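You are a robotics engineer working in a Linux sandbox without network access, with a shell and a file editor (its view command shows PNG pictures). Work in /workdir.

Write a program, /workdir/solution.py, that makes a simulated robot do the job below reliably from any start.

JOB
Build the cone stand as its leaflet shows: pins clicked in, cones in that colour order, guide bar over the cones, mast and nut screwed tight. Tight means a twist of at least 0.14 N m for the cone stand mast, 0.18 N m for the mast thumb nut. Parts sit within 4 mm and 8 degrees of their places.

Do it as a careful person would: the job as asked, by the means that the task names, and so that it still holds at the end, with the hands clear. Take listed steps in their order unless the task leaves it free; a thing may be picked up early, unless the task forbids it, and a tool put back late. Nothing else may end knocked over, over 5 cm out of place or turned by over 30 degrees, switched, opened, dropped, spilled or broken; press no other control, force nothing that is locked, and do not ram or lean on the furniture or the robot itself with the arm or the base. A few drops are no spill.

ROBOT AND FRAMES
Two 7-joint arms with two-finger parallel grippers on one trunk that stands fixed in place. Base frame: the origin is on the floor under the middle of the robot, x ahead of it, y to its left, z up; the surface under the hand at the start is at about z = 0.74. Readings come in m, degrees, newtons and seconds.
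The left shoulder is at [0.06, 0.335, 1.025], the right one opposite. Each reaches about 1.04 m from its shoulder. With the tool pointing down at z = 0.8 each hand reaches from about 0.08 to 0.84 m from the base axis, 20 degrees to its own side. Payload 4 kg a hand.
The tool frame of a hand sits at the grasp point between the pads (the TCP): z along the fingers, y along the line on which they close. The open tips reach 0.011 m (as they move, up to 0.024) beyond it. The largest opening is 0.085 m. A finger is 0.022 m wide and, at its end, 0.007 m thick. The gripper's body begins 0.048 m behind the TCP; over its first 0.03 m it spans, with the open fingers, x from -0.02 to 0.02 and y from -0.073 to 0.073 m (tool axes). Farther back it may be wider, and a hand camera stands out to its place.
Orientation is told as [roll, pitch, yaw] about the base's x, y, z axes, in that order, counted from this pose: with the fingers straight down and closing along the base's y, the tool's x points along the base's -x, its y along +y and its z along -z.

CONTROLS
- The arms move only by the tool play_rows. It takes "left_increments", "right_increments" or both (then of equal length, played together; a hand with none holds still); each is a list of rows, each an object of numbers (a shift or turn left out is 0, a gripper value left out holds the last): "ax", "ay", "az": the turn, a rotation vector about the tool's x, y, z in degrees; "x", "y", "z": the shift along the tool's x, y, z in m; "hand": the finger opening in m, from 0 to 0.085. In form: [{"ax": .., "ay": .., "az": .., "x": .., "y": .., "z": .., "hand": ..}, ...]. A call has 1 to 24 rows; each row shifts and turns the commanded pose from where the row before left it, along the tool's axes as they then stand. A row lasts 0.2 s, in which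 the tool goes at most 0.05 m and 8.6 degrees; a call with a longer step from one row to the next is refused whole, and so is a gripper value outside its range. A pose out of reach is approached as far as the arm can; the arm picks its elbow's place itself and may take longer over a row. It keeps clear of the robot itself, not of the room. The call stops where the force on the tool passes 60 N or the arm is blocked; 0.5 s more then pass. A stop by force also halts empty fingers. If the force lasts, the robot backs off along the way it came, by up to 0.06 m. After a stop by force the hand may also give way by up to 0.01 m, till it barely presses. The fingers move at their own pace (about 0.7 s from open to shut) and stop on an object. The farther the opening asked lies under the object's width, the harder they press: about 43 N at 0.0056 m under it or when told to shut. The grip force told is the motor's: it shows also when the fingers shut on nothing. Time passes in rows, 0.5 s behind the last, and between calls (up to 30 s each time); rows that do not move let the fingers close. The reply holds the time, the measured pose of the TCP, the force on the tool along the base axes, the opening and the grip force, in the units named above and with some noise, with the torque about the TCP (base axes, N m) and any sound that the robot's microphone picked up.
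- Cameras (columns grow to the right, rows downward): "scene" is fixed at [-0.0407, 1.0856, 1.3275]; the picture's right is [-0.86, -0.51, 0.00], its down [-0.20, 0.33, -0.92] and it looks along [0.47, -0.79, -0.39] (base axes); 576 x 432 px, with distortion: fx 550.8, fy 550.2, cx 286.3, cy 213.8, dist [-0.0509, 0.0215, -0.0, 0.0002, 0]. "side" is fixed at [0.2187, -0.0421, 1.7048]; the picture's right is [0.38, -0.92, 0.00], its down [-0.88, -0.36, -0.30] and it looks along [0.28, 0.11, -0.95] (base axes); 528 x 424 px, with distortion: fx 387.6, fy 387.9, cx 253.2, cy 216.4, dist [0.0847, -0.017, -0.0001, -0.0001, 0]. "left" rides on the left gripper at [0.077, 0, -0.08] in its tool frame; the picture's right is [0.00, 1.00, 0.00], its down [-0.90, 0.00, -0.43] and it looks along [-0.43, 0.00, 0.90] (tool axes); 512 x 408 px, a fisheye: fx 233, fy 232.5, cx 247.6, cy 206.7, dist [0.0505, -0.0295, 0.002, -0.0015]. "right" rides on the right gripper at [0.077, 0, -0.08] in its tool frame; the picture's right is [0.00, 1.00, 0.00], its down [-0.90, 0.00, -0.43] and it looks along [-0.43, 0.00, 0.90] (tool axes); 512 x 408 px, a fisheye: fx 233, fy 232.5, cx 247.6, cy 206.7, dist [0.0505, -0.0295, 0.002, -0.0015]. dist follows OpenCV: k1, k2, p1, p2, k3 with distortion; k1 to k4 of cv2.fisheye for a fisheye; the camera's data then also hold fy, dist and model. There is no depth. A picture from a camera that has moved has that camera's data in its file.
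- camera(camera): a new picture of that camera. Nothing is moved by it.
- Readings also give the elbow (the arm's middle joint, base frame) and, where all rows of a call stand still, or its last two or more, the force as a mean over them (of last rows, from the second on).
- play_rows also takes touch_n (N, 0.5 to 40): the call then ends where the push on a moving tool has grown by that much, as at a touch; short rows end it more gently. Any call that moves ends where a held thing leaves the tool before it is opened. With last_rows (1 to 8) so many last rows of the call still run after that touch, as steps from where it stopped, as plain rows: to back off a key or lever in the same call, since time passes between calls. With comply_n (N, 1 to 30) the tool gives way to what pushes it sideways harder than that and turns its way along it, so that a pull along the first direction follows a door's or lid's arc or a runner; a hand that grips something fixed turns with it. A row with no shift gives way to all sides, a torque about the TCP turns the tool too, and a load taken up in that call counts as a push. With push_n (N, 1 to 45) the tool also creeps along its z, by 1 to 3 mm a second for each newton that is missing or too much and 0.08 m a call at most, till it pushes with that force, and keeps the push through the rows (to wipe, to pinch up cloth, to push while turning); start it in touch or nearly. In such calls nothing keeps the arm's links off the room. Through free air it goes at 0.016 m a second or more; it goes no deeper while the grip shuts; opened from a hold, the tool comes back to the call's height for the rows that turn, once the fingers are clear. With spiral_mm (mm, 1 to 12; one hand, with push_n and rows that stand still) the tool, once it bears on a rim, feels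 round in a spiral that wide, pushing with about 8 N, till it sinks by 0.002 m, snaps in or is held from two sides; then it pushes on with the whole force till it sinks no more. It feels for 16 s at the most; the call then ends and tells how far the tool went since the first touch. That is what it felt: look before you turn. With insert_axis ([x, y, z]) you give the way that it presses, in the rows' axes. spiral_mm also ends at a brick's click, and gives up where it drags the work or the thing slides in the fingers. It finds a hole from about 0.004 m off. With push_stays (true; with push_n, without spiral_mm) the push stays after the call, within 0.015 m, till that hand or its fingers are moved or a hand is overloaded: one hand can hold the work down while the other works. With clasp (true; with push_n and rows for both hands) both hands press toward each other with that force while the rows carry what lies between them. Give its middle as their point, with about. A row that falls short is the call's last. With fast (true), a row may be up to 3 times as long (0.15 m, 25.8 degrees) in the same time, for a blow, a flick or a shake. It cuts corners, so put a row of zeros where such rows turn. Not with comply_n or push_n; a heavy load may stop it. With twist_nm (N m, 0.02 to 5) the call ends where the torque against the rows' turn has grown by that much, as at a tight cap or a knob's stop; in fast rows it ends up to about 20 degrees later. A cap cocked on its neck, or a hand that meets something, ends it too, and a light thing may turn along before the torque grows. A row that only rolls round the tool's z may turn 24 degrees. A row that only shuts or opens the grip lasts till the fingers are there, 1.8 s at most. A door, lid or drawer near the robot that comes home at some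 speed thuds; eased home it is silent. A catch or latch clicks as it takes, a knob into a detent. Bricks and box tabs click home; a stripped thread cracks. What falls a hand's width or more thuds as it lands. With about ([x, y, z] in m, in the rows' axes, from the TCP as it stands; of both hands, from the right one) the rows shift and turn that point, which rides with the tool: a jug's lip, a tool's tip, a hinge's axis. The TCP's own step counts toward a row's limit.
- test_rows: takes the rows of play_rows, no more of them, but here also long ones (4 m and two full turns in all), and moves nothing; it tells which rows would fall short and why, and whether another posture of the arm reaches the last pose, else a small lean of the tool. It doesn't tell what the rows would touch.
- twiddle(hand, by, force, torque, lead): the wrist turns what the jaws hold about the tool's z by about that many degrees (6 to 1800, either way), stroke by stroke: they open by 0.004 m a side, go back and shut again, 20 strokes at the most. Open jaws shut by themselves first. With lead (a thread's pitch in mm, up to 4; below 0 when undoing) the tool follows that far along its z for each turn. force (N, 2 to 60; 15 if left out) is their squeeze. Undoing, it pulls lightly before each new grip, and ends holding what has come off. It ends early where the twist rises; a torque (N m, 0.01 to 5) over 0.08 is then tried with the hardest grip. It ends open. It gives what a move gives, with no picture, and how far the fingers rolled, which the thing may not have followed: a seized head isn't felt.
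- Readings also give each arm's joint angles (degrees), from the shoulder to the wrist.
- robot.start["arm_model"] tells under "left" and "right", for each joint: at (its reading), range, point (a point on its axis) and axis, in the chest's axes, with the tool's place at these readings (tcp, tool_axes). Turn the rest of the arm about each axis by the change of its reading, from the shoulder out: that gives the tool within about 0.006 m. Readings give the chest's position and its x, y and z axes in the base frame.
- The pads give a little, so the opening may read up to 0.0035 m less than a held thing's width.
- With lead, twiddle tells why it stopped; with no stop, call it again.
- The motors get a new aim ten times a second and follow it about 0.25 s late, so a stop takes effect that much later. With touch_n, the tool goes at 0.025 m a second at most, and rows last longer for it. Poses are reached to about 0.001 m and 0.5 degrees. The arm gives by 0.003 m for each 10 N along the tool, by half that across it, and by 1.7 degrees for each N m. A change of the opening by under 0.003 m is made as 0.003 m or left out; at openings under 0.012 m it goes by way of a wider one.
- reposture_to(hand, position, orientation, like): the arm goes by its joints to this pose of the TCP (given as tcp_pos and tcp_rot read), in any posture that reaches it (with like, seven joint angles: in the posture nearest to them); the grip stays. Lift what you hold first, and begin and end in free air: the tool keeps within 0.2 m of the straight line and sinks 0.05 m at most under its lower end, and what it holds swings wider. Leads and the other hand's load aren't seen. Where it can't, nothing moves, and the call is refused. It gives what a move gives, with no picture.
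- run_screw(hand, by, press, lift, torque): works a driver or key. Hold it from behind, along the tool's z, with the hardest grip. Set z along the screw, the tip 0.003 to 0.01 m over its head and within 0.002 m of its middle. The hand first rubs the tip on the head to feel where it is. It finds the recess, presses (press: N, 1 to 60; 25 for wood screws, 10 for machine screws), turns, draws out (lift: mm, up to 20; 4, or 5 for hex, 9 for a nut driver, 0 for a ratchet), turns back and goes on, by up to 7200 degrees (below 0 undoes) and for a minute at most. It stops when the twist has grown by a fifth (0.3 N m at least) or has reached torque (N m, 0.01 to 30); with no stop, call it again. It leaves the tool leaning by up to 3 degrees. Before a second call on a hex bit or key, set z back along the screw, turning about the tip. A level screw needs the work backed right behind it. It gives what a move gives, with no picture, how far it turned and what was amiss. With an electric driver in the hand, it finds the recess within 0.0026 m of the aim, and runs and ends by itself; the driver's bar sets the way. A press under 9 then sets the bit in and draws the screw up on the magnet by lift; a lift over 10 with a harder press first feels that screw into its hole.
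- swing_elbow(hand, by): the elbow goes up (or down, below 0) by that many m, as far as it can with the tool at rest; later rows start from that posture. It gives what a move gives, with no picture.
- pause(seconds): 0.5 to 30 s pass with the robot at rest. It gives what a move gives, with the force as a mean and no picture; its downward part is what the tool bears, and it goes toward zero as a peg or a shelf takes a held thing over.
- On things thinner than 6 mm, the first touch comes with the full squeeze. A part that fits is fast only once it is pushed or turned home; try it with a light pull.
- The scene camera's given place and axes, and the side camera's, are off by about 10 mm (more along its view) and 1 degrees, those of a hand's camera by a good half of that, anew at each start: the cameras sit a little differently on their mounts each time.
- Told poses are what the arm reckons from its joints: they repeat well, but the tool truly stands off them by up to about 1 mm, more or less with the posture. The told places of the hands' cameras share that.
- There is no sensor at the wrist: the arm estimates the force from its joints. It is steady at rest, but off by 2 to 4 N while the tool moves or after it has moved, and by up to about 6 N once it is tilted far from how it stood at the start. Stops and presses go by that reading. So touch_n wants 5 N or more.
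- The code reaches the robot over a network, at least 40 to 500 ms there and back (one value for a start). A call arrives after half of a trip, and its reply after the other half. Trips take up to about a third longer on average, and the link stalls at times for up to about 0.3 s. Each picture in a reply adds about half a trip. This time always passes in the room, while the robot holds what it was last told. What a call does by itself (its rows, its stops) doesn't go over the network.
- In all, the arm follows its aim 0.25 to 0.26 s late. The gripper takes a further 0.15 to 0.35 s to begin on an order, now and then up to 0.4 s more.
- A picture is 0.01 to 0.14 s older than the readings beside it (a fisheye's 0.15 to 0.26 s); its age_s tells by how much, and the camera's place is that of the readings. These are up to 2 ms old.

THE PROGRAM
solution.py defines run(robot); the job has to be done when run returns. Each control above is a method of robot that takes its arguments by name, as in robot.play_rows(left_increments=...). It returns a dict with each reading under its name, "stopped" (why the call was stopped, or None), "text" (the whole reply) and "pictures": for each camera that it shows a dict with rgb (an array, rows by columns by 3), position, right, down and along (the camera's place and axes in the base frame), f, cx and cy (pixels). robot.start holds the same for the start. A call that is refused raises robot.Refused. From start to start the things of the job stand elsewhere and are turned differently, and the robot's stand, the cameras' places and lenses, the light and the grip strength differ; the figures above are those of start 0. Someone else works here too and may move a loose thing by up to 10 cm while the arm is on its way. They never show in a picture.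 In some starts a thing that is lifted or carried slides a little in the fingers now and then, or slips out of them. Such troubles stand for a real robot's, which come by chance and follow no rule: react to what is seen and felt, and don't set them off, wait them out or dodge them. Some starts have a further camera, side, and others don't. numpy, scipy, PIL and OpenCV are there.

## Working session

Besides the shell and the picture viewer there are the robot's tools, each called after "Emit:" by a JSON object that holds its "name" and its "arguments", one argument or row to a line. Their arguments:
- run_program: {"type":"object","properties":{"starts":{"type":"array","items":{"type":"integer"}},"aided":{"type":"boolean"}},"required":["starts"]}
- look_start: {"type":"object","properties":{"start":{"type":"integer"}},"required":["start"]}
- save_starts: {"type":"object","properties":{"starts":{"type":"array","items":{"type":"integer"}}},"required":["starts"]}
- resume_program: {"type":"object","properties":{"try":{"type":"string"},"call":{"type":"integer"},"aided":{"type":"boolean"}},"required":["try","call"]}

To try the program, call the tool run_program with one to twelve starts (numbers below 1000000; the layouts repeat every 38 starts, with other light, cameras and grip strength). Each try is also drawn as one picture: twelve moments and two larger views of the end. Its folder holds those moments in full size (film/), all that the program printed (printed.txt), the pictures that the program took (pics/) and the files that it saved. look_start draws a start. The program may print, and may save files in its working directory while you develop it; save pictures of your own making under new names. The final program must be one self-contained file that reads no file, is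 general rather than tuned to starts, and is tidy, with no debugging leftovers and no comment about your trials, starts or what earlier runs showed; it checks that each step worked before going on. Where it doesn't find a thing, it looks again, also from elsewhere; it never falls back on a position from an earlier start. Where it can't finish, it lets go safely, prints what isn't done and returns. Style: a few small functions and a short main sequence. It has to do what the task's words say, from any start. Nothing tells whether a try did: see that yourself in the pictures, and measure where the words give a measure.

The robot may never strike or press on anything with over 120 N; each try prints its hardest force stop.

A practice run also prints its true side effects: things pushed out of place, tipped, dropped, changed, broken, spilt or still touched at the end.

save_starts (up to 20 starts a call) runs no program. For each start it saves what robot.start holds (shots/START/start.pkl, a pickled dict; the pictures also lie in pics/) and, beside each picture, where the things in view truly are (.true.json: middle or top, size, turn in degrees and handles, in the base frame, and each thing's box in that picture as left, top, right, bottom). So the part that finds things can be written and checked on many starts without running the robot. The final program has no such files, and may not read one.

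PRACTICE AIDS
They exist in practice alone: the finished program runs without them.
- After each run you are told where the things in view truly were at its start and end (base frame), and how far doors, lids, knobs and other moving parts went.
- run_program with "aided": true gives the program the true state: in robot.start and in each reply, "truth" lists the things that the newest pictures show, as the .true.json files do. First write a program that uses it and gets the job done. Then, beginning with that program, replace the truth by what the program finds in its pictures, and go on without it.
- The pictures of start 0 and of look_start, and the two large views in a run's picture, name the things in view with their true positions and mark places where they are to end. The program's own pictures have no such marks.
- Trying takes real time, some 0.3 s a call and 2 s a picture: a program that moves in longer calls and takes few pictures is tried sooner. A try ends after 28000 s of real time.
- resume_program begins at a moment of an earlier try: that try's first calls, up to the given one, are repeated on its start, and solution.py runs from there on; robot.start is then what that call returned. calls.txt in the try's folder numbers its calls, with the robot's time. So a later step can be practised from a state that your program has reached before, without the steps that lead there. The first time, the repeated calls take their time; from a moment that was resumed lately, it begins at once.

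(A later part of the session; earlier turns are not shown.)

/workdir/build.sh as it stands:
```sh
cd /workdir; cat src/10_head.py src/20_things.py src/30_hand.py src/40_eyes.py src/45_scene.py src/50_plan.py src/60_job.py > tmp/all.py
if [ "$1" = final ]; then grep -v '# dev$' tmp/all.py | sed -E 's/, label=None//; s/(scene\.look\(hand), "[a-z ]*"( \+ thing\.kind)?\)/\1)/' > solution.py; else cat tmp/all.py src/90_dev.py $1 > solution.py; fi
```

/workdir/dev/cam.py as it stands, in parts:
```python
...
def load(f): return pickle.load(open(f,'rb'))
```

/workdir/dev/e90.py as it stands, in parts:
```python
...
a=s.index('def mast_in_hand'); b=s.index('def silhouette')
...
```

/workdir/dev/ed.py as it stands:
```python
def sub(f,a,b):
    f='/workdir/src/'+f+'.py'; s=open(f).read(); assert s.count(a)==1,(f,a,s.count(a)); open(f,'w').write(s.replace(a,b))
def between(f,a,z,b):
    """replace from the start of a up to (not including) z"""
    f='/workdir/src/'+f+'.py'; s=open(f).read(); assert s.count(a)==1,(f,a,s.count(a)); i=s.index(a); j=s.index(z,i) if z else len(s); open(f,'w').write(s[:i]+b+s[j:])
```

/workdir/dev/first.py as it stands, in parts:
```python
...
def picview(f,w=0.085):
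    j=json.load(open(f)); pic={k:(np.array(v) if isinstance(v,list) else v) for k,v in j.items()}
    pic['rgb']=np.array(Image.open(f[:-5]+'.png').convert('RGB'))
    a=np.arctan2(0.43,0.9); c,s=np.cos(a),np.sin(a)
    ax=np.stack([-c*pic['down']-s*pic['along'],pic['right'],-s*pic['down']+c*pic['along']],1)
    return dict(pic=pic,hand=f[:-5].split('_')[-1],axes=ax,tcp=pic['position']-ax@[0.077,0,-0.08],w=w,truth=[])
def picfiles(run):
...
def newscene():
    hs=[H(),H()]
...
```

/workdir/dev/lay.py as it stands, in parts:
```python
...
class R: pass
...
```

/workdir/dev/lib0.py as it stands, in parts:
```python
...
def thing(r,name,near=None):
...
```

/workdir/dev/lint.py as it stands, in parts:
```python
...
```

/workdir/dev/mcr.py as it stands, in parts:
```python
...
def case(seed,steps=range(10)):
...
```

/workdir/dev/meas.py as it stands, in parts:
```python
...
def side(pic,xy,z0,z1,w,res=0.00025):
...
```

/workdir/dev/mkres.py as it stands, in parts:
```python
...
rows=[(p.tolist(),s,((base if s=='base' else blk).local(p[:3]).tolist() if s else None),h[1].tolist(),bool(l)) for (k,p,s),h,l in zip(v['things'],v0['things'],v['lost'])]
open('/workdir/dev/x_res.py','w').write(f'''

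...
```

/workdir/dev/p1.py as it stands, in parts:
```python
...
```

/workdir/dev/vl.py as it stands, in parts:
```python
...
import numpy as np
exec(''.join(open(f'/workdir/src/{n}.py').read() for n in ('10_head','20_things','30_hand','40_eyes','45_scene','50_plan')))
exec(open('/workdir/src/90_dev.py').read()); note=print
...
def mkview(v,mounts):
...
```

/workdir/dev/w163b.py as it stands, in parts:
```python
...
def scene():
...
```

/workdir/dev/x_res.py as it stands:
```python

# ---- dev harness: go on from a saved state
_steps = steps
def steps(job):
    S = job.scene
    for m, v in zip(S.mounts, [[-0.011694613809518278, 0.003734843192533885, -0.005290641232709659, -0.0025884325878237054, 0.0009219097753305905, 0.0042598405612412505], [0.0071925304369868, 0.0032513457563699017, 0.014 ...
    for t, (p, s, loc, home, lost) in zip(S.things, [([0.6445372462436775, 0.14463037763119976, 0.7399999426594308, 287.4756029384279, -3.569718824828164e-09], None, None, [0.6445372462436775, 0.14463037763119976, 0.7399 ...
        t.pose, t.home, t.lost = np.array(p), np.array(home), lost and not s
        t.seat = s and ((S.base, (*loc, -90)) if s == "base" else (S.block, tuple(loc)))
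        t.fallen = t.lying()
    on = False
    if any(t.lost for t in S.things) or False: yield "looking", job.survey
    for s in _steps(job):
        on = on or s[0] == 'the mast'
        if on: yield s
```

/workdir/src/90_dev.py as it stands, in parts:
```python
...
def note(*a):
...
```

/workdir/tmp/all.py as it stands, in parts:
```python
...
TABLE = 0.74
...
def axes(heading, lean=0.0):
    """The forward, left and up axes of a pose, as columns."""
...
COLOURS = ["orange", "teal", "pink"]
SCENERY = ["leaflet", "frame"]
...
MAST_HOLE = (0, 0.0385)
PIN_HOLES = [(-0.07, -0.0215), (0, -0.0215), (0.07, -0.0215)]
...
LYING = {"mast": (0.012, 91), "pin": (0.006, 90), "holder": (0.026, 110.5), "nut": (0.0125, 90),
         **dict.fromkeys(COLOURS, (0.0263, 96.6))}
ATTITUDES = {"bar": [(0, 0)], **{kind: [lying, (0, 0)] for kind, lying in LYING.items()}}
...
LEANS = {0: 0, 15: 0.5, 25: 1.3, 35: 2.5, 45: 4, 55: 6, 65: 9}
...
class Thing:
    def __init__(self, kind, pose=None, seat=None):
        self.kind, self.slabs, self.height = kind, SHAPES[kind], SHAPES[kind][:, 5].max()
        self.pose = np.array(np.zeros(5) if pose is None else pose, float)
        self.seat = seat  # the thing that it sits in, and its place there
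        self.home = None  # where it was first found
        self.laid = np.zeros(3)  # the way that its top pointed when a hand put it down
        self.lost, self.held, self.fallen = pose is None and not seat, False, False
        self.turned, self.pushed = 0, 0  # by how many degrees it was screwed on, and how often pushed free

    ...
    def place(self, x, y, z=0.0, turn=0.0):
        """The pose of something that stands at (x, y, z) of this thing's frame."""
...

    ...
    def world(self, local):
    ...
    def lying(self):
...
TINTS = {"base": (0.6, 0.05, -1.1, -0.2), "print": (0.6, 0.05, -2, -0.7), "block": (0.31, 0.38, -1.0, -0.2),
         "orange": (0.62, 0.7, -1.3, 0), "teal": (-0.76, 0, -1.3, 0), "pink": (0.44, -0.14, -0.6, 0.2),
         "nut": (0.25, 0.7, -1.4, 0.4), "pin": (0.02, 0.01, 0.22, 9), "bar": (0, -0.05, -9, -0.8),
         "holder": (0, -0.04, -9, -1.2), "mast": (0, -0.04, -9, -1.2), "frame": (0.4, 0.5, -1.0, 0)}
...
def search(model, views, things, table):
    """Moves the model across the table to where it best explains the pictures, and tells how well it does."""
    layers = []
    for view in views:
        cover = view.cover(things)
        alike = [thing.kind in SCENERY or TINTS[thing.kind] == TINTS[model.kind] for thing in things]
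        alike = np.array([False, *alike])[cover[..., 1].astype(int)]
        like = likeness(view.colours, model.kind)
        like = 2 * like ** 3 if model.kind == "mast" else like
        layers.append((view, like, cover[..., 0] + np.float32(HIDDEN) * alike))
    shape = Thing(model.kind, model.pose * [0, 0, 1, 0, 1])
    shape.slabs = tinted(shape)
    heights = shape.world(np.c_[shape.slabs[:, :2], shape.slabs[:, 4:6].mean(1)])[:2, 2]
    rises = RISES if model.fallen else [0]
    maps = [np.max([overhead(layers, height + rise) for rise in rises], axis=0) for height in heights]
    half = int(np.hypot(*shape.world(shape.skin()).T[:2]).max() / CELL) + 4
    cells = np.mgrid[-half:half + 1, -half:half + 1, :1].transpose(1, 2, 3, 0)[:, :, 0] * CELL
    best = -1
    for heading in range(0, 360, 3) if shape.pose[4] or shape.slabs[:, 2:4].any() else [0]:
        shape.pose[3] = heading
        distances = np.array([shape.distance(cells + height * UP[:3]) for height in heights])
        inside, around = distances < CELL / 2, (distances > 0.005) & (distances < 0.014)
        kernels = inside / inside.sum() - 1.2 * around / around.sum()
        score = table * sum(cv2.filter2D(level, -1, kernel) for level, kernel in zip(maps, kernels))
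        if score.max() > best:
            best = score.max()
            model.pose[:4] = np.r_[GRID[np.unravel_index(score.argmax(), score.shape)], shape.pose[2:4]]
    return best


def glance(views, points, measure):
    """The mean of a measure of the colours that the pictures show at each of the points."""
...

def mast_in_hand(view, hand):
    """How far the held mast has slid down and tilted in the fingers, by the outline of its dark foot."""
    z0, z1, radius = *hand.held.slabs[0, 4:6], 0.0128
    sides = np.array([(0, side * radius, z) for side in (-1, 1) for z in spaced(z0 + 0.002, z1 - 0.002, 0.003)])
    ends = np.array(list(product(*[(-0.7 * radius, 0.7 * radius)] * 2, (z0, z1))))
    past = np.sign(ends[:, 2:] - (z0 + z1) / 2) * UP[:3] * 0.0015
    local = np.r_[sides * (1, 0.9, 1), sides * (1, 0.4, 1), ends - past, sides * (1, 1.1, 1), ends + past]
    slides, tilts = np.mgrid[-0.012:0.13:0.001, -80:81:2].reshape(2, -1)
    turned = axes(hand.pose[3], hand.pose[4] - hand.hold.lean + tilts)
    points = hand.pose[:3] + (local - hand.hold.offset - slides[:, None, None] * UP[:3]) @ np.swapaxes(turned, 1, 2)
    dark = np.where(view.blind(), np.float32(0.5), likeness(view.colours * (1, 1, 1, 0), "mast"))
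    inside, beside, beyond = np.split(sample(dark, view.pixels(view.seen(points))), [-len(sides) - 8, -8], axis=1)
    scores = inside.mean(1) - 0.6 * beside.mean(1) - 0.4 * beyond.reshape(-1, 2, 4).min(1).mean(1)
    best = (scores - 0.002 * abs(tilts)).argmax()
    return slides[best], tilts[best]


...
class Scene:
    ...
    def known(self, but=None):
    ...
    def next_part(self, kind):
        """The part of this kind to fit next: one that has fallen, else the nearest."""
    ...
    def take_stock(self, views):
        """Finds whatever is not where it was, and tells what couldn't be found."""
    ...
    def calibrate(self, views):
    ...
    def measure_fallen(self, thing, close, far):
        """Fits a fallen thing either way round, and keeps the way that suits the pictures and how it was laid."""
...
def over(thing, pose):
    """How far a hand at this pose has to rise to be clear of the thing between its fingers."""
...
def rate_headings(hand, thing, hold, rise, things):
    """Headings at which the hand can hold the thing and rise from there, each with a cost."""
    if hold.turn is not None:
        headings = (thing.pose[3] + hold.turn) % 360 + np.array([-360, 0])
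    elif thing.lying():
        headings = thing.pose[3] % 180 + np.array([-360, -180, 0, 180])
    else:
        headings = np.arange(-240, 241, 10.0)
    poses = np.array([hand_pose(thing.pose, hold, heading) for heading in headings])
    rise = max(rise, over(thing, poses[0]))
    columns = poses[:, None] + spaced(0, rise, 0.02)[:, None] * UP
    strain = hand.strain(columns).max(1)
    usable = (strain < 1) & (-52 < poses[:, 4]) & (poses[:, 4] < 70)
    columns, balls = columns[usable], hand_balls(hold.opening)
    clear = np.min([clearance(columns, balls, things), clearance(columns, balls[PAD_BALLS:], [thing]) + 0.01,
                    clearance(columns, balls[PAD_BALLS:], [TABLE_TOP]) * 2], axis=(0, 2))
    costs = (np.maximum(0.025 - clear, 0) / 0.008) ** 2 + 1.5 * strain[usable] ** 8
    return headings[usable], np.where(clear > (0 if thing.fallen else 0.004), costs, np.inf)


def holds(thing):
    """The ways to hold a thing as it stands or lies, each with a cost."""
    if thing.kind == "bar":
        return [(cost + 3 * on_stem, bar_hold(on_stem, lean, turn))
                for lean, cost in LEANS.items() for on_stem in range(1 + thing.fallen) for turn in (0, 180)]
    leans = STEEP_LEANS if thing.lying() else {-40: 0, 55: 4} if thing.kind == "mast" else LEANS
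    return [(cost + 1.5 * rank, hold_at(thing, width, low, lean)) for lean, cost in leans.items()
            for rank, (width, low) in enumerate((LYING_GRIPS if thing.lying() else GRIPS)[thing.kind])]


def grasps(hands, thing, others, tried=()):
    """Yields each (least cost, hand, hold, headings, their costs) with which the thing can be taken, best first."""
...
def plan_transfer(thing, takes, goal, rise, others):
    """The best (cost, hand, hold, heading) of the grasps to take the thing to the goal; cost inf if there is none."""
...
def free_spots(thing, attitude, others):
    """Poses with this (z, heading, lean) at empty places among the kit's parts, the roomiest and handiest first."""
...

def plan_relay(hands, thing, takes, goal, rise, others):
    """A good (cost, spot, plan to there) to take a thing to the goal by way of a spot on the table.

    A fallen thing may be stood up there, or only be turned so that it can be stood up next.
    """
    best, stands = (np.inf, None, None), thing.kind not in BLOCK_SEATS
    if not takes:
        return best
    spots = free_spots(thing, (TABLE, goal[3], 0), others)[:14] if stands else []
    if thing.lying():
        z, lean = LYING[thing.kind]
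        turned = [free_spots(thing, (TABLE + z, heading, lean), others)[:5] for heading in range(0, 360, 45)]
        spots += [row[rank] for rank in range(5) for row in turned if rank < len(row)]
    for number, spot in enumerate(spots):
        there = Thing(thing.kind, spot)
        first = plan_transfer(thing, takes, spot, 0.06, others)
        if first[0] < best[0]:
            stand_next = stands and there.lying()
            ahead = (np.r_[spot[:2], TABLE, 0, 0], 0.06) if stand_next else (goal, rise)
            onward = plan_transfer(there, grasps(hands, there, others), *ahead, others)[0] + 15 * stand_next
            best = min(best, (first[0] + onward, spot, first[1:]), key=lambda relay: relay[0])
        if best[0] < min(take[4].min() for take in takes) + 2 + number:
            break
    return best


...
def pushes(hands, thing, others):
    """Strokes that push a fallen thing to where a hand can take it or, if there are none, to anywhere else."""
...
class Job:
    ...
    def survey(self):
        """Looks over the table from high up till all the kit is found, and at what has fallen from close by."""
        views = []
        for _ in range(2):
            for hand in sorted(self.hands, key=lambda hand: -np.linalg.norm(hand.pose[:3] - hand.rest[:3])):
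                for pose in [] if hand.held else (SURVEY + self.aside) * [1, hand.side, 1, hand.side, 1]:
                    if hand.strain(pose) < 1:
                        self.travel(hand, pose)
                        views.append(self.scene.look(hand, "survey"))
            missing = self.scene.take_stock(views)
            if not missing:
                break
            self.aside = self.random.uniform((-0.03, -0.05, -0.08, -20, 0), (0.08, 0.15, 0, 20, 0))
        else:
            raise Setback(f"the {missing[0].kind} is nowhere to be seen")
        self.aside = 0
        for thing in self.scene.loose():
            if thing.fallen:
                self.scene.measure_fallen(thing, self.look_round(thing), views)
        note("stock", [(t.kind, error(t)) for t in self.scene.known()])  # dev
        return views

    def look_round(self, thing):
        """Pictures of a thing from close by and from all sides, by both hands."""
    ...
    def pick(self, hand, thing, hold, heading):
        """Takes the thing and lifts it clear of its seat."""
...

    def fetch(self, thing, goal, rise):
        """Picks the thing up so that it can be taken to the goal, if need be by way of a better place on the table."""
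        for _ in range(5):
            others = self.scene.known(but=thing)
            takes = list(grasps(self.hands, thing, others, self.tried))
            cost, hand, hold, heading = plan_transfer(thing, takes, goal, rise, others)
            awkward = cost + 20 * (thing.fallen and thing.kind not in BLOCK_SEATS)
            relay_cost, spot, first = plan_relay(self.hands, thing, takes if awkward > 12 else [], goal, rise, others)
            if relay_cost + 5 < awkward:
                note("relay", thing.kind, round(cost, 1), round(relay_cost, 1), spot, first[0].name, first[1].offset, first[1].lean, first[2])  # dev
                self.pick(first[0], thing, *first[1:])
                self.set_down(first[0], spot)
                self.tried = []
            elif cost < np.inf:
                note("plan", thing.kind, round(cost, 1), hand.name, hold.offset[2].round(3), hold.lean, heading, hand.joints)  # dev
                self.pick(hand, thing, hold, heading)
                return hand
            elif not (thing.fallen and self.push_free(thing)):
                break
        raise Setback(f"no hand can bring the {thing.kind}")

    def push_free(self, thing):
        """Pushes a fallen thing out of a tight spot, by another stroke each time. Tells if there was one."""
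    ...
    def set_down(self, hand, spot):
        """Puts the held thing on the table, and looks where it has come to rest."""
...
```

View /workdir/tmp/m.png

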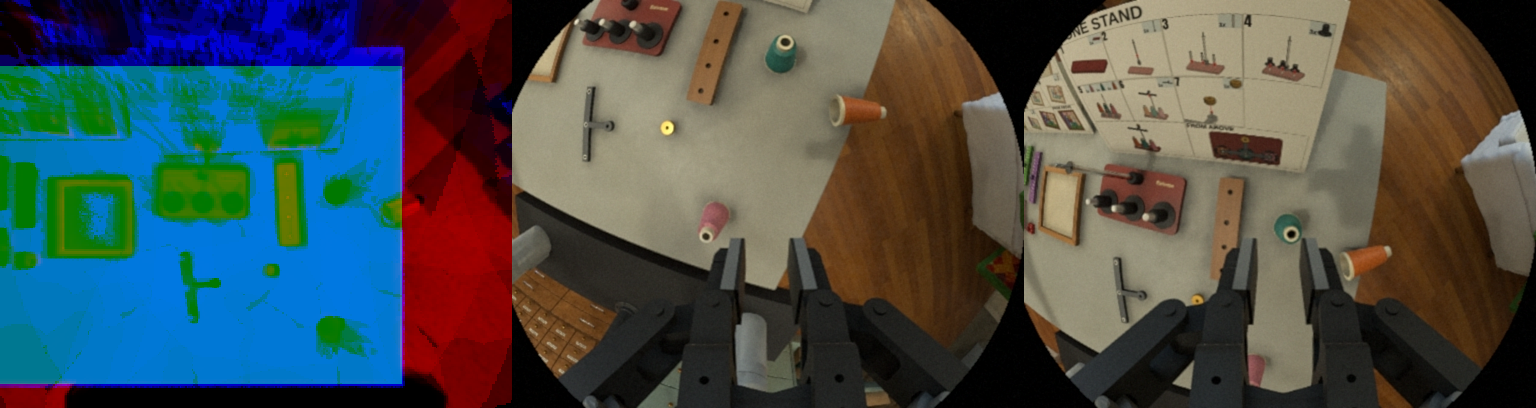

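```bash
cd /workdir && cat > dev/e102.py <<'E'
from ed import *
sub('20_things','''        self.lost, self.held, self.fallen = pose is None and not seat, False, False
''','''        self.lost, self.held, self.fallen, self.upturned = pose is None and not seat, False, False, False
''')
sub('40_eyes','''        alike = [thing.kind in SCENERY or TINTS[thing.kind] == TINTS[model.kind] for thing in things]
''','''        alike = [thing.kind in SCENERY or TINTS[thing.kind] == TINTS[model.kind]
                 or {thing.kind, model.kind} == {"block", "orange"} for thing in things]
''')
sub('40_eyes','''def mast_in_hand(view, hand):''','''def upturned(bar, views):
    """Whether the guide bar lies upside down: only its top has white eyelets round the holes."""
    spots = np.array([(0.06, y, 0.01) for y in (-0.07, 0, 0.07, -0.055, 0.015, 0.055)])
    ring = 0.0035 * axes(np.arange(0, 360, 30))[..., 0]
    eyelets, between = np.split(glance(views, bar.world(spots[:, None] + ring), lambda colours: colours[..., 2]), 2)
    note("eyelets", eyelets.mean() - between.mean())  # dev
    return eyelets.mean() - between.mean() < 0.06


def mast_in_hand(view, hand):''')
sub('50_plan','''                for lean, cost in LEANS.items() for on_stem in range(1 + thing.fallen) for turn in (0, 180)]''','''                for lean, cost in {**LEANS, -50: 9}.items() for on_stem in range(1 + thing.fallen) for turn in (0, 180)]''')
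sub('50_plan','''def plan_relay(hands''','''def tipping_spot(hands, bar, others):
    """The handiest pose in which the bar leans on its crosspiece so that, let go, it tips onto its other side."""
    best = np.inf, bar.pose
    for heading in range(0, 360, 45):
        for spot in free_spots(bar, (TABLE, heading, 0), others)[:2]:
            flat = Thing("bar", Thing("bar", spot).place(0.06, 0, turn=180))
            tipping = flat.place(0.01, 0, 0.0665) - (0, 0, 0, 0, 115)
            cost = plan_transfer(flat, grasps(hands, flat, others), tipping, 0.06, others)[0]
            best = min(best, (cost, tipping), key=lambda option: option[0])
    return best[1]


def plan_relay(hands''')
sub('60_job','''                self.scene.measure_fallen(thing, self.look_round(thing), views)
''','''                self.scene.measure_fallen(thing, self.look_round(thing), views)
            thing.upturned = thing.kind == "bar" and upturned(thing, views)
''')
between('60_job','    def fetch(self','            awkward =','''    def fetch(self, thing, goal, rise):
        """Picks the thing up so that it can be taken to the goal; if need be, first puts it elsewhere or tips it over."""
        for _ in range(5):
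            others = self.scene.known(but=thing)
            aim = (tipping_spot(self.hands, thing, others), 0.06) if thing.upturned else (goal, rise)
            takes = list(grasps(self.hands, thing, others, self.tried))
            cost, hand, hold, heading = plan_transfer(thing, takes, *aim, others)
''')
sub('60_job','takes if awkward > 12 else [], goal, rise, others)','takes if awkward > 12 else [], *aim, others)')
sub('60_job','''                self.pick(hand, thing, hold, heading)
                return hand
''','''                self.pick(hand, thing, hold, heading)
                if not thing.upturned:
                    return hand
                self.set_down(hand, aim[0])
''')
E
./py e102.py; sh build.sh; cat > dev/tip1.py <<'E'
from mcr import *
import mcr
LYING['bar']=(0,0)
for seed in range(int(sys.argv[1]),int(sys.argv[2])):
    c=case(seed,[10])
    if not c: continue
    hands,th,others,goal,rise,tag=c; t0=time.time()
    if tag=='B': continue
    th.fallen=False
    spot=tipping_spot(hands,th,others); t1=time.time()
    takes=list(grasps(hands,th,others)); d=plan_transfer(th,takes,spot,.06,others)
    r=plan_relay(hands,th,takes,spot,.06,others)
    print(seed,tag,th.pose.round(2),'spot',spot.round(2),len(takes),f'direct {d[0]:.1f}',d[1] and (d[1].name,d[2].lean,d[2].turn),f'relay {r[0]:.1f}',f'{t1-t0:.0f}s {time.time()-t1:.0f}s',flush=True)
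E
cat > dev/eye2.py <<'E'
from first import *
import vl
out=[]; note=lambda *a:out.append(round(float(a[1]),2)); vl.note=note
for run in ('058_start1','058_start4','058_start7','058_start13','058_start22'):
    vs=[load(f) for f in sorted(glob.glob(f'/workdir/runs/{run}/v*.pkl'))]
    ends=[i for i in range(10,len(vs)) if vs[i]['label']!='survey' and all(v['label']=='survey' for v in vs[i-10:i])]
    for i in ends:
        k,p,seat=vs[i]['things'][10]
        if not seat: upturned(Thing('bar',p),[mkview(v,list(vs[i]['mounts'])) for v in vs[i-10:i]])
    print(run,out,flush=True); out.clear()
E
(timeout 400 ./py tip1.py 0 24 > tmp/a.txt & timeout 400 ./py eye2.py > tmp/b.txt; wait); cat tmp/a.txt tmp/b.txt
```

```text
0 T [  0.46   0.3    0.74 232.99   0.  ] spot [   0.44    0.04    0.81  315.   -115.  ] 15 direct inf None relay 11.5 3s 3s
1 T [  0.53   0.03   0.74 163.26   0.  ] spot [   0.42   -0.04    0.81  225.   -115.  ] 0 direct inf None relay inf 3s 0s
2 T [ 0.5   0.28  0.74 33.09  0.  ] spot [   0.46    0.08    0.81  315.   -115.  ] 15 direct 11.9 ('right', -50, 180) relay 11.3 3s 3s
3 T [  0.37   0.07   0.74 209.58   0.  ] spot [   0.44    0.02    0.81  315.   -115.  ] 17 direct inf None relay 11.5 3s 3s
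4 T [  0.48   0.32   0.74 230.82   0.  ] spot [   0.48   -0.02    0.81  315.   -115.  ] 15 direct inf None relay 11.4 3s 4s
5 T [ 0.42  0.36  0.74 16.3   0.  ] spot [   0.44    0.12    0.81  315.   -115.  ] 8 direct 11.2 ('right', -50, 180) relay 11.7 3s 3s
9 T [ 0.31  0.25  0.74 23.46  0.  ] spot [   0.44    0.1     0.81  315.   -115.  ] 12 direct 11.2 ('right', -50, 180) relay 11.2 3s 4s
10 T [  0.47   0.34   0.74 326.35   0.  ] spot [   0.48   -0.12    0.81  405.   -115.  ] 6 direct inf None relay 11.7 3s 2s
11 T [  0.57   0.3    0.74 168.81   0.  ] spot [   0.48    0.06    0.81  315.   -115.  ] 1 direct inf None relay 14.1 3s 2s
12 T [  0.43   0.18   0.74 163.3    0.  ] spot [   0.46   -0.08    0.81  405.   -115.  ] 12 direct inf None relay 11.4 3s 3s
13 T [  0.46   0.23   0.74 147.14   0.  ] spot [   0.42    0.08    0.81  315.   -115.  ] 10 direct inf None relay 12.5 3s 4s
14 T [  0.47   0.18   0.74 107.54   0.  ] spot [   0.5    -0.1     0.81  405.   -115.  ] 23 direct 11.7 ('left', -50, 180) relay 11.7 3s 3s
15 E [  0.65   0.09   0.74 216.     0.  ] spot [   0.5     0.04    0.81  315.   -115.  ] 0 direct inf None relay inf 3s 0s
16 T [  0.42   0.15   0.74 248.98   0.  ] spot [   0.4     0.06    0.81  315.   -115.  ] 19 direct inf None relay 11.4 3s 4s
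17 C [  0.6    0.24   0.74 185.26   0.  ] spot [   0.48   -0.      0.81  225.   -115.  ] 9 direct inf None relay inf 3s 2s
18 T [  0.52   0.19   0.74 142.11   0.  ] spot [   0.48    0.08    0.81  315.   -115.  ] 9 direct inf None relay 12.6 3s 2s
19 C [  0.5    0.07   0.74 193.93   0.  ] spot [   0.46    0.08    0.81  495.   -115.  ] 17 direct inf None relay 11.0 3s 3s
20 T [  0.62   0.32   0.74 253.4    0.  ] spot [   0.44    0.06    0.81  315.   -115.  ] 21 direct inf None relay 11.2 3s 3s
21 E [  0.57   0.07   0.74 187.     0.  ] spot [   0.46    0.1     0.81  315.   -115.  ] 0 direct inf None relay inf 3s 0s
22 E [  0.54   0.13   0.74 263.     0.  ] spot [   0.44    0.12    0.81  315.   -115.  ] 0 direct inf None relay inf 3s 0s
23 T [  0.45   0.08   0.74 140.07   0.  ] spot [   0.5    -0.17    0.81  450.   -115.  ] 14 direct inf None relay 11.4 3s 3s
058_start1 [0.3, 0.28, 0.23, 0.31, 0.31, 0.31, 0.3, 0.31]
058_start4 [0.23, 0.23, 0.24, 0.23]
058_start7 [0.26, 0.32, 0.28, 0.25, 0.26, 0.26, 0.26, 0.27]
058_start13 [0.29, 0.3, 0.34, 0.3, 0.33, 0.32, 0.3, 0.32, 0.32, 0.3, 0.34]
058_start22 [0.31, 0.31, 0.34, 0.35, 0.35, 0.31, 0.31, 0.29, 0.31, 0.34, 0.32, 0.34, 0.31, 0.3, 0.34, 0.32, 0.31]
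```

```bash
cd /workdir && cat > dev/e103.py <<'E'
from ed import *
sub('60_job','''            elif not (thing.fallen and self.push_free(thing)):
                break
''','''            elif not thing.fallen:
                thing.fallen = True  # it is in as tight a spot as a fallen thing, and is handled like one
            elif not self.push_free(thing):
                break
''')
E
./py e103.py; sh build.sh; cat > dev/tip2.py <<'E'
from mcr import *
LYING['bar']=(0,0)
for seed in range(int(sys.argv[1]),int(sys.argv[2])):
    c=case(seed,[10])
    if not c: continue
    hands,th,others,goal,rise,tag=c; t0=time.time()
    if tag=='B': continue
    spot=tipping_spot(hands,th,others); out=[]
    for aim in ((goal,rise),(spot,.06)):
        for th.fallen in (False,True):
            takes=list(grasps(hands,th,others)); d=plan_transfer(th,takes,*aim,others)[0]
            r=plan_relay(hands,th,takes,*aim,others)[0] if d==np.inf else np.inf
            if min(d,r)<np.inf: out.append('F'*th.fallen+('direct' if d<np.inf else 'relay')); break
        else: out.append(f'STUCK({len(takes)}) pushes {len(pushes(hands,th,others))}')
    print(seed,tag,th.pose[[0,1,3]].round(2),spot[3],out,flush=True)
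E
(timeout 500 ./py tip2.py 0 30 > tmp/a.txt & timeout 500 ./py tip2.py 30 60 > tmp/b.txt; wait); cat tmp/a.txt tmp/b.txt | wc -l;  cat tmp/a.txt tmp/b.txt | grep -E 'STUCK|F'
```

```text
55
1 T [  0.53   0.03 163.26] 225.0 ['Fdirect', 'Frelay']
15 E [  0.65   0.09 216.  ] 315.0 ['Frelay', 'Frelay']
17 C [  0.6    0.24 185.26] 225.0 ['direct', 'STUCK(19) pushes 23']
21 E [  0.57   0.07 187.  ] 315.0 ['Fdirect', 'Frelay']
22 E [  0.54   0.13 263.  ] 315.0 ['Fdirect', 'Frelay']
32 C [  0.51   0.08 212.92] 450.0 ['Fdirect', 'Frelay']
37 C [  0.66   0.14 253.01] 270.0 ['Frelay', 'Frelay']
40 C [  0.65   0.26 229.41] 315.0 ['Fdirect', 'Frelay']
48 T [  0.56   0.24 190.07] 405.0 ['Frelay', 'STUCK(1) pushes 1']
49 C [  0.66   0.17 225.39] 315.0 ['Fdirect', 'Frelay']
54 T [  0.5    0.08 207.88] 315.0 ['Fdirect', 'Frelay']
55 C [  0.65   0.3  216.69] 225.0 ['Fdirect', 'STUCK(10) pushes 9']
57 E [  0.58   0.06 269.  ] 495.0 ['STUCK(0) pushes 2', 'STUCK(0) pushes 2']
```

```bash
cd /workdir && cat > dev/e104.py <<'E'
from ed import *
sub('50_plan','''    if thing.lying():
        z, lean = LYING[thing.kind]
''','''    if thing.lying() or thing.kind == "bar":
        z, lean = ATTITUDES[thing.kind][0]
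''')
E
./py e104.py; sh build.sh; for s in 17 48 55; do ./py tip2.py $s $((s+1)); done; cat > dev/mkfin.py <<'E'
# mkfin.py RUN parts_fitted first_step lost_index : harness for resuming a run of the final build
from first import *
import vl
run,n,first,lost=sys.argv[1],int(sys.argv[2]),sys.argv[3],int(sys.argv[4])
fs=picfiles(run); S=newscene(); note=lambda *a:None; vl.note=note
views=[mkview(picview(f),S.mounts) for f in fs[:18]]; S.take_stock(views[:10]); S.calibrate(views)
SEQ=[('mast',MAST_HOLE,.011)]+[('pin',h,.006) for h in PIN_HOLES]+[('holder',h,.016) for h in PIN_HOLES]+[(c,h,.021) for c,h in zip(COLOURS,PIN_HOLES)]+[('bar',MAST_HOLE,.206)]
for k,h,z in SEQ[:n]: S.seat(S.next_part(k),(*h,z,-90))
rows=[(t.pose.tolist(),t.seat and (S.things.index(t.seat[0]),t.seat[1]),t.home.tolist() if t.home is not None else None,t.lost or i==lost) for i,t in enumerate(S.things)]
open('/workdir/dev/x_res.py','w').write(f'''

# ---- dev harness: go on from a saved state
_steps = steps
def steps(job):
    S = job.scene
    for m, v in zip(S.mounts, {np.array(S.mounts).tolist()}): m[:] = v
    for t, (p, s, home, lost) in zip(S.things, {rows}):
        t.pose, t.home, t.lost, t.seat = np.array(p), home and np.array(home), lost, s and (S.things[s[0]], s[1])
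    yield "looking", job.survey
    on = False
    for s in _steps(job):
        on = on or s[0] == {first!r}
        if on: yield s
''')
E
./py mkfin.py 059_start174 10 "the guide bar" 10; sh build.sh dev/x_res.py; python -c "import solution"
```

```text
17 C [  0.6    0.24 185.26] 225.0 ['direct', 'relay']
48 T [  0.56   0.24 190.07] 405.0 ['Frelay', 'Frelay']
55 C [  0.65   0.3  216.69] 225.0 ['Fdirect', 'Frelay']
```

Emit:
{"name": "resume_program", "arguments": {
  "try": "059_start174",
  "call": 393,
  "aided": true
}}

```text
start 174: the program ran to its end; ended at 1397 s after 337 calls; force stops 0; side effects: none; picture: runs/060_start174/film.png
truly, at the start (base frame, m): cone stand base middle [0.644, 0.187, 0.748], turned -103.0 degrees; cone holder middle [0.503, -0.097, 0.762], turned 103.0 degrees; hemming thread cone middle [0.586, -0.174, 0.789], turned -176.0 degrees; cone holder middle [0.419, -0.055, 0.762], turned -165.0 degrees; hemming thread cone middle [0.704, -0.09, 0.789], turned -15.0 degrees; cone holder middle [0.762, -0.224, 0.762], turned 165.0 degrees; hemming thread cone middle [0.614, -0.086, 0.789], turned 41.0 degrees; thread guide bar middle [0.434, 0.224, 0.746], turned 120.0 degrees; cone stand mast middle [0.698, -0.006, 0.869], turned -97.0 degrees; spool pin middle [0.555, 0.012, 0.796], turned -97.0 degrees; spool pin middle [0.599, 0.006, 0.796], turned -97.0 degrees; spool pin middle [0.644, 0.001, 0.796], turned -97.0 degrees; mast thumb nut middle [0.493, -0.004, 0.747], turned -76.0 degrees; quilt block frame middle [0.595, 0.435, 0.749], turned -90.0 degrees; pin block middle [0.629, 0.003, 0.753], turned -97.0 degrees
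truly, at the end (base frame, m): cone stand base middle [0.644, 0.187, 0.748], turned -102.0 degrees; cone holder middle [0.622, 0.192, 0.778], turned 113.0 degrees; hemming thread cone middle [0.639, 0.261, 0.81], turned -177.0 degrees; cone holder middle [0.638, 0.26, 0.778], turned -166.0 degrees; hemming thread cone middle [0.622, 0.192, 0.81], turned -15.0 degrees; cone holder middle [0.607, 0.124, 0.778], turned 165.0 degrees; hemming thread cone middle [0.608, 0.124, 0.81], turned 38.0 degrees; thread guide bar middle [0.653, 0.186, 0.952], turned -104.0 degrees; cone stand mast middle [0.681, 0.179, 0.859], turned -115.0 degrees; spool pin middle [0.637, 0.26, 0.786], turned -88.0 degrees; spool pin middle [0.622, 0.192, 0.786], turned -56.0 degrees; spool pin middle [0.607, 0.124, 0.786], turned -98.0 degrees; mast thumb nut middle [0.681, 0.179, 0.966], turned -97.0 degrees; square patch middle [0.495, 0.585, 0.753], turned -90.0 degrees; strip patch middle [0.525, 0.65, 0.753], turned -90.0 degrees; quilt block frame middle [0.595, 0.435, 0.749], turned -90.0 degrees
```

```bash
cd /workdir && cut -c1-200 runs/060_start174/log.txt | grep -vE 'UNTWIST|->|stock|stroke' | head -70
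```

```text
[790]    candidate bar False 0.27 0.69 [  0.489   0.15    0.74  347.749   0.   ] [-56.1, 13.3, 179.7]
[790]    candidate bar True 0.25 0.69 [  0.489   0.15    0.74  347.675   1.321] ('L', [0.2, 1.1, 0.2], 'tilt', 179)
[790] eyelets -0.13602421951757943
[790] plan bar 11.0 right 0.016 -50 167.74926460300958 [39.2, 34.6, 16.5, 54.2, 5.5, 95.2, -99.9]
[812] v10 confirm bar
[812]    see bar True 124 0.57 [ 0.691 -1.34   0.    -0.082  0.   ] [-55.4, 12.0, 179.7]
[816] v11 confirm bar
[816]    see bar True 95 0.61 [-0.476 -0.683 -0.    -0.25  -0.   ] [-56.4, 12.2, 179.5]
[816]    see nut False 50 0.31 [-4.059  4.634 -0.    -0.04   0.   ] [-3.9, 6.5]
[824] v12 gripped bar: off [0.3 0.1 0.2] tilt 179 w 0.0219
[828] v13 lifted bar: off [0.2 0.6 0.1] tilt 179 w 0.0219
[836] v14 lowering bar: off [-0.1  0.1 -0.5] tilt 64 w 0.0219
[836] set down -0.8
[844] v15 fitted down base(0.644,0.187,0.74 y-103 t0) bar(0.463,0.097,0.74 y-135 t0)
[929]    candidate bar False 0.25 0.73 [  0.483   0.079   0.74  135.049   0.   ] [-0.3, 1.9, 0.0]
[929] eyelets 0.31507301269664223
[929] plan bar 4.2 left 0.012 0 -44.950908186912045 [36.6, 34.2, 10.5, 54.6, 8.9, 94.8, -102.8]
[939] v26 confirm bar
[939]    see bar True 109 0.61 [-0.304  0.095  0.    -0.172  0.   ] [-0.6, 2.0, -0.1]
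[942] v27 confirm bar
[942]    see bar True 83 0.36 [ 0.466 -0.355  0.     1.24   0.   ] [0.0, 1.6, 1.2]
[950] v28 gripped bar: off [ 0.8 -0.1  0.2] tilt 0 w 0.0219
[954] v29 lifted bar: off [ 1.4 -0.1 -0.2] tilt 0 w 0.0219
[959] v30 confirm base bar: off [0.9 0.1 0.4] tilt 0 w 0.0219
[959]    see base True 91 0.92 [-0.551  0.272 -0.    -0.148  0.   ] [-0.3, 2.4, 0.2]
[959]    joints [  0.683   0.181   0.998 -12.8     0.1  ] [9.7, 51.7, -13.6, 33.3, 10.6, 95.5, -4.4]
[959] peck 0 [ -1.287  -0.656 -25.8  ]
[966] v31 seated bar: off [ 0.8 -0.1  0. ] tilt 0 w 0.0219
[970] v32 fitted bar base(0.644,0.187,0.74 y-103 t0) bar(0.653,0.185,0.939 y-102 t6) mast(0.681,0.179,0.746 y-115 t0)
[970] plan nut 1.7 left 0.015 15 20.0 [9.5, 51.0, -13.2, 38.1, 10.4, 91.3, -5.1]
[977] v33 confirm nut
[977]    see nut True 50 0.79 [-0.483 -0.587  0.    -0.179 -0.   ] [-0.4, 1.3]
[980] v34 confirm nut
[980]    see nut True 50 0.67 [-0.469 -0.905 -0.    -0.183 -0.   ] [-0.5, 0.8]
[987] v35 gripped nut: off [-0.6  0.4  0.5] tilt 0 w 0.0255
[991] v36 lifted nut: off [-0.1  0.   0.6] tilt 1 w 0.0255
[996] v37 confirm base nut: off [-0.5  0.   0.2] tilt 0 w 0.0255
[996]    see base True 75 0.91 [-0.054  0.317 -0.    -0.351 -0.   ] [0.1, 2.5, -0.1]
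[996]    joints [ 0.681  0.181  1.    19.948 15.1  ] [16.4, 38.1, -3.1, 60.4, 11.8, 69.9, -41.5]
[996] rim -0.1
[996] peck 0 [-0.317 -0.949 -7.983]
[1006] v38 seated nut: off [-0.6 -0.6  0.6] tilt 0 w 0.0255
[1011] v39 fitted nut base(0.644,0.187,0.74 y-103 t0) bar(0.652,0.185,0.939 y-101 t7) mast(0.681,0.179,0.746 y-115 t0) nut(0.681,0.179,0.964 y-78 t0)
[1016] v40 confirm nut
[1016]    see base True 92 0.92 [ 0.413  0.181 -0.     0.205  0.   ] [0.5, 2.4, 0.4]
[1223] square left [  0.65    0.188   0.958 -12.669  -0.   ] -8.0
[1235] v52 square base(0.644,0.187,0.74 y-102 t0) holder(0.622,0.192,0.756 y113 t0) cone(0.622,0.192,0.761 y-15 t0) bar(0.654,0.189,0.946 y-110 t0) mast(0.681,0.179,0.746 y-115 t0) pin(0.622,0.192,0.7
[1235] shut on stem 0.012 [ 1.  -0.3 -1.2] [-0.15, 0.07, -0.02]
[1245] v53 squared base(0.644,0.187,0.74 y-102 t0) holder(0.622,0.192,0.756 y113 t0) cone(0.622,0.192,0.761 y-15 t0) bar(0.653,0.186,0.946 y-103 t0) mast(0.681,0.179,0.746 y-115 t0) pin(0.622,0.192,0.
[1250] v54 confirm nut
[1250]    see base True 92 0.91 [ 0.204 -0.023 -0.     0.14   0.   ] [0.5, 2.1, -0.5]
[1388] skew -2
```

```bash
cd /workdir && sh build.sh final && ./py lint.py; awk 'length>121' solution.py; grep -nE 'note\(|record\(|# dev|truth|open\(|label' solution.py; diff old/final_e.py solution.py; python -c "import solution"
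```

```text
unused globals {'run'}
unused methods []
        """Picks the thing up so that it can be taken to the goal; if need be, first puts it elsewhere or tips it over."""
132c132
<         self.lost, self.held, self.fallen = pose is None and not seat, False, False
---
>         self.lost, self.held, self.fallen, self.upturned = pose is None and not seat, False, False, False
465c465,466
<         alike = [thing.kind in SCENERY or TINTS[thing.kind] == TINTS[model.kind] for thing in things]
---
>         alike = [thing.kind in SCENERY or TINTS[thing.kind] == TINTS[model.kind]
>                  or {thing.kind, model.kind} == {"block", "orange"} for thing in things]
519a521,528
> def upturned(bar, views):
>     """Whether the guide bar lies upside down: only its top has white eyelets round the holes."""
>     spots = np.array([(0.06, y, 0.01) for y in (-0.07, 0, 0.07, -0.055, 0.015, 0.055)])
>     ring = 0.0035 * axes(np.arange(0, 360, 30))[..., 0]
>     eyelets, between = np.split(glance(views, bar.world(spots[:, None] + ring), lambda colours: colours[..., 2]), 2)
>     return eyelets.mean() - between.mean() < 0.06
> 
> 
909c918
<                 for lean, cost in LEANS.items() for on_stem in range(1 + thing.fallen) for turn in (0, 180)]
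---
>                 for lean, cost in {**LEANS, -50: 9}.items() for on_stem in range(1 + thing.fallen) for turn in (0, 180)]
956a966,977
> def tipping_spot(hands, bar, others):
>     """The handiest pose in which the bar leans on its crosspiece so that, let go, it tips onto its other side."""
>     best = np.inf, bar.pose
>     for heading in range(0, 360, 45):
>         for spot in free_spots(bar, (TABLE, heading, 0), others)[:2]:
>             flat = Thing("bar", Thing("bar", spot).place(0.06, 0, turn=180))
>             tipping = flat.place(0.01, 0, 0.0665) - (0, 0, 0, 0, 115)
>             cost = plan_transfer(flat, grasps(hands, flat, others), tipping, 0.06, others)[0]
>             best = min(best, (cost, tipping), key=lambda option: option[0])
>     return best[1]
> 
> 
966,967c987,988
<     if thing.lying():
<         z, lean = LYING[thing.kind]
---
>     if thing.lying() or thing.kind == "bar":
>         z, lean = ATTITUDES[thing.kind][0]
1077a1099
>             thing.upturned = thing.kind == "bar" and upturned(thing, views)
1133c1155
<         """Picks the thing up so that it can be taken to the goal, if need be by way of a better place on the table."""
---
>         """Picks the thing up so that it can be taken to the goal; if need be, first puts it elsewhere or tips it over."""
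1135a1158
>             aim = (tipping_spot(self.hands, thing, others), 0.06) if thing.upturned else (goal, rise)
1137c1160
<             cost, hand, hold, heading = plan_transfer(thing, takes, goal, rise, others)
---
>             cost, hand, hold, heading = plan_transfer(thing, takes, *aim, others)
1139c1162
<             relay_cost, spot, first = plan_relay(self.hands, thing, takes if awkward > 12 else [], goal, rise, others)
---
>             relay_cost, spot, first = plan_relay(self.hands, thing, takes if awkward > 12 else [], *aim, others)
1146,1147c1169,1174
<                 return hand
<             elif not (thing.fallen and self.push_free(thing)):
---
>                 if not thing.upturned:
>                     return hand
>                 self.set_down(hand, aim[0])
>             elif not thing.fallen:
>                 thing.fallen = True  # it is in as tight a spot as a fallen thing, and is handled like one
>             elif not self.push_free(thing):
```

```bash
cd /workdir && awk 'length>121' solution.py; grep -n "def fetch" -A 45 src/60_job*; wc -l solution.py; cat build.sh
```

```text
        """Picks the thing up so that it can be taken to the goal; if need be, first puts it elsewhere or tips it over."""
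124:    def fetch(self, thing, goal, rise):
125-        """Picks the thing up so that it can be taken to the goal; if need be, first puts it elsewhere or tips it over."""
126-        for _ in range(5):
127-            others = self.scene.known(but=thing)
128-            aim = (tipping_spot(self.hands, thing, others), 0.06) if thing.upturned else (goal, rise)
129-            takes = list(grasps(self.hands, thing, others, self.tried))
130-            cost, hand, hold, heading = plan_transfer(thing, takes, *aim, others)
131-            awkward = cost + 20 * (thing.fallen and thing.kind not in BLOCK_SEATS)
132-            relay_cost, spot, first = plan_relay(self.hands, thing, takes if awkward > 12 else [], *aim, others)
133-            if relay_cost + 5 < awkward:
134-                note("relay", thing.kind, round(cost, 1), round(relay_cost, 1), spot, first[0].name, first[1].offset, first[1].lean, first[2])  # dev
135-                self.pick(first[0], thing, *first[1:])
136-                self.set_down(first[0], spot)
137-                self.tried = []
138-            elif cost < np.inf:
139-                note("plan", thing.kind, round(cost, 1), hand.name, hold.offset[2].round(3), hold.lean, heading, hand.joints)  # dev
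140-                self.pick(hand, thing, hold, heading)
141-                if not thing.upturned:
142-                    return hand
143-                self.set_down(hand, aim[0])
144-            elif not thing.fallen:
145-                thing.fallen = True  # it is in as tight a spot as a fallen thing, and is handled like one
146-            elif not self.push_free(thing):
147-                break
148-        raise Setback(f"no hand can bring the {thing.kind}")
149-
150-    def push_free(self, thing):
151-        """Pushes a fallen thing out of a tight spot, by another stroke each time. Tells if there was one."""
152-        strokes = pushes(self.hands, thing, self.scene.known(but=thing))
153-        if not strokes:
154-            return False
155-        hand, start, end = strokes[thing.pushed % len(strokes)]
156-        thing.pushed += 1
157-        note("push", thing.kind, thing.pose, hand.name, start, end)  # dev
158-        hand.grip(0)
159-        self.travel(hand, start + UP * 0.06)
160-        hand.go(start + UP * 0.02, within=0.001)
161-        if hand.lower(start) < 0.004:
162-            hand.move(np.r_[end[:2], start[2:]], step=0.005, touch_n=7)
163-        note("pushed", hand.pose, hand.reply["stopped"])  # dev
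164-        self.scene.look(hand, "fitted pushed")  # dev
165-        hand.go(hand.pose + UP * 0.06)
166-        thing.lost = True
167-        self.survey()
168-        return True
169-
1506 solution.py
cd /workdir; cat src/10_head.py src/20_things.py src/30_hand.py src/40_eyes.py src/45_scene.py src/50_plan.py src/60_job.py > tmp/all.py
if [ "$1" = final ]; then grep -v '# dev$' tmp/all.py | sed -E 's/, label=None//; s/(scene\.look\(hand), "[a-z ]*"( \+ thing\.kind)?\)/\1)/' > solution.py; else cat tmp/all.py src/90_dev.py $1 > solution.py; fi
```

```bash
cd /workdir && sed -i 's|"""Picks the thing up so that it can be taken to the goal; if need be, first puts it elsewhere or tips it over."""|"""Picks the thing up so that it can go to the goal; if need be, first puts it elsewhere or tips it over."""|' src/60_job.py && sh build.sh final && ./py lint.py; awk 'length>121' solution.py; grep -nE 'note\(|record\(|# dev|truth|open\(|label' solution.py; cp solution.py old/final_f.py; cp -r src old/src_ctx11; wc -l solution.py
```

```text
unused globals {'run'}
unused methods []
1506 solution.py
```

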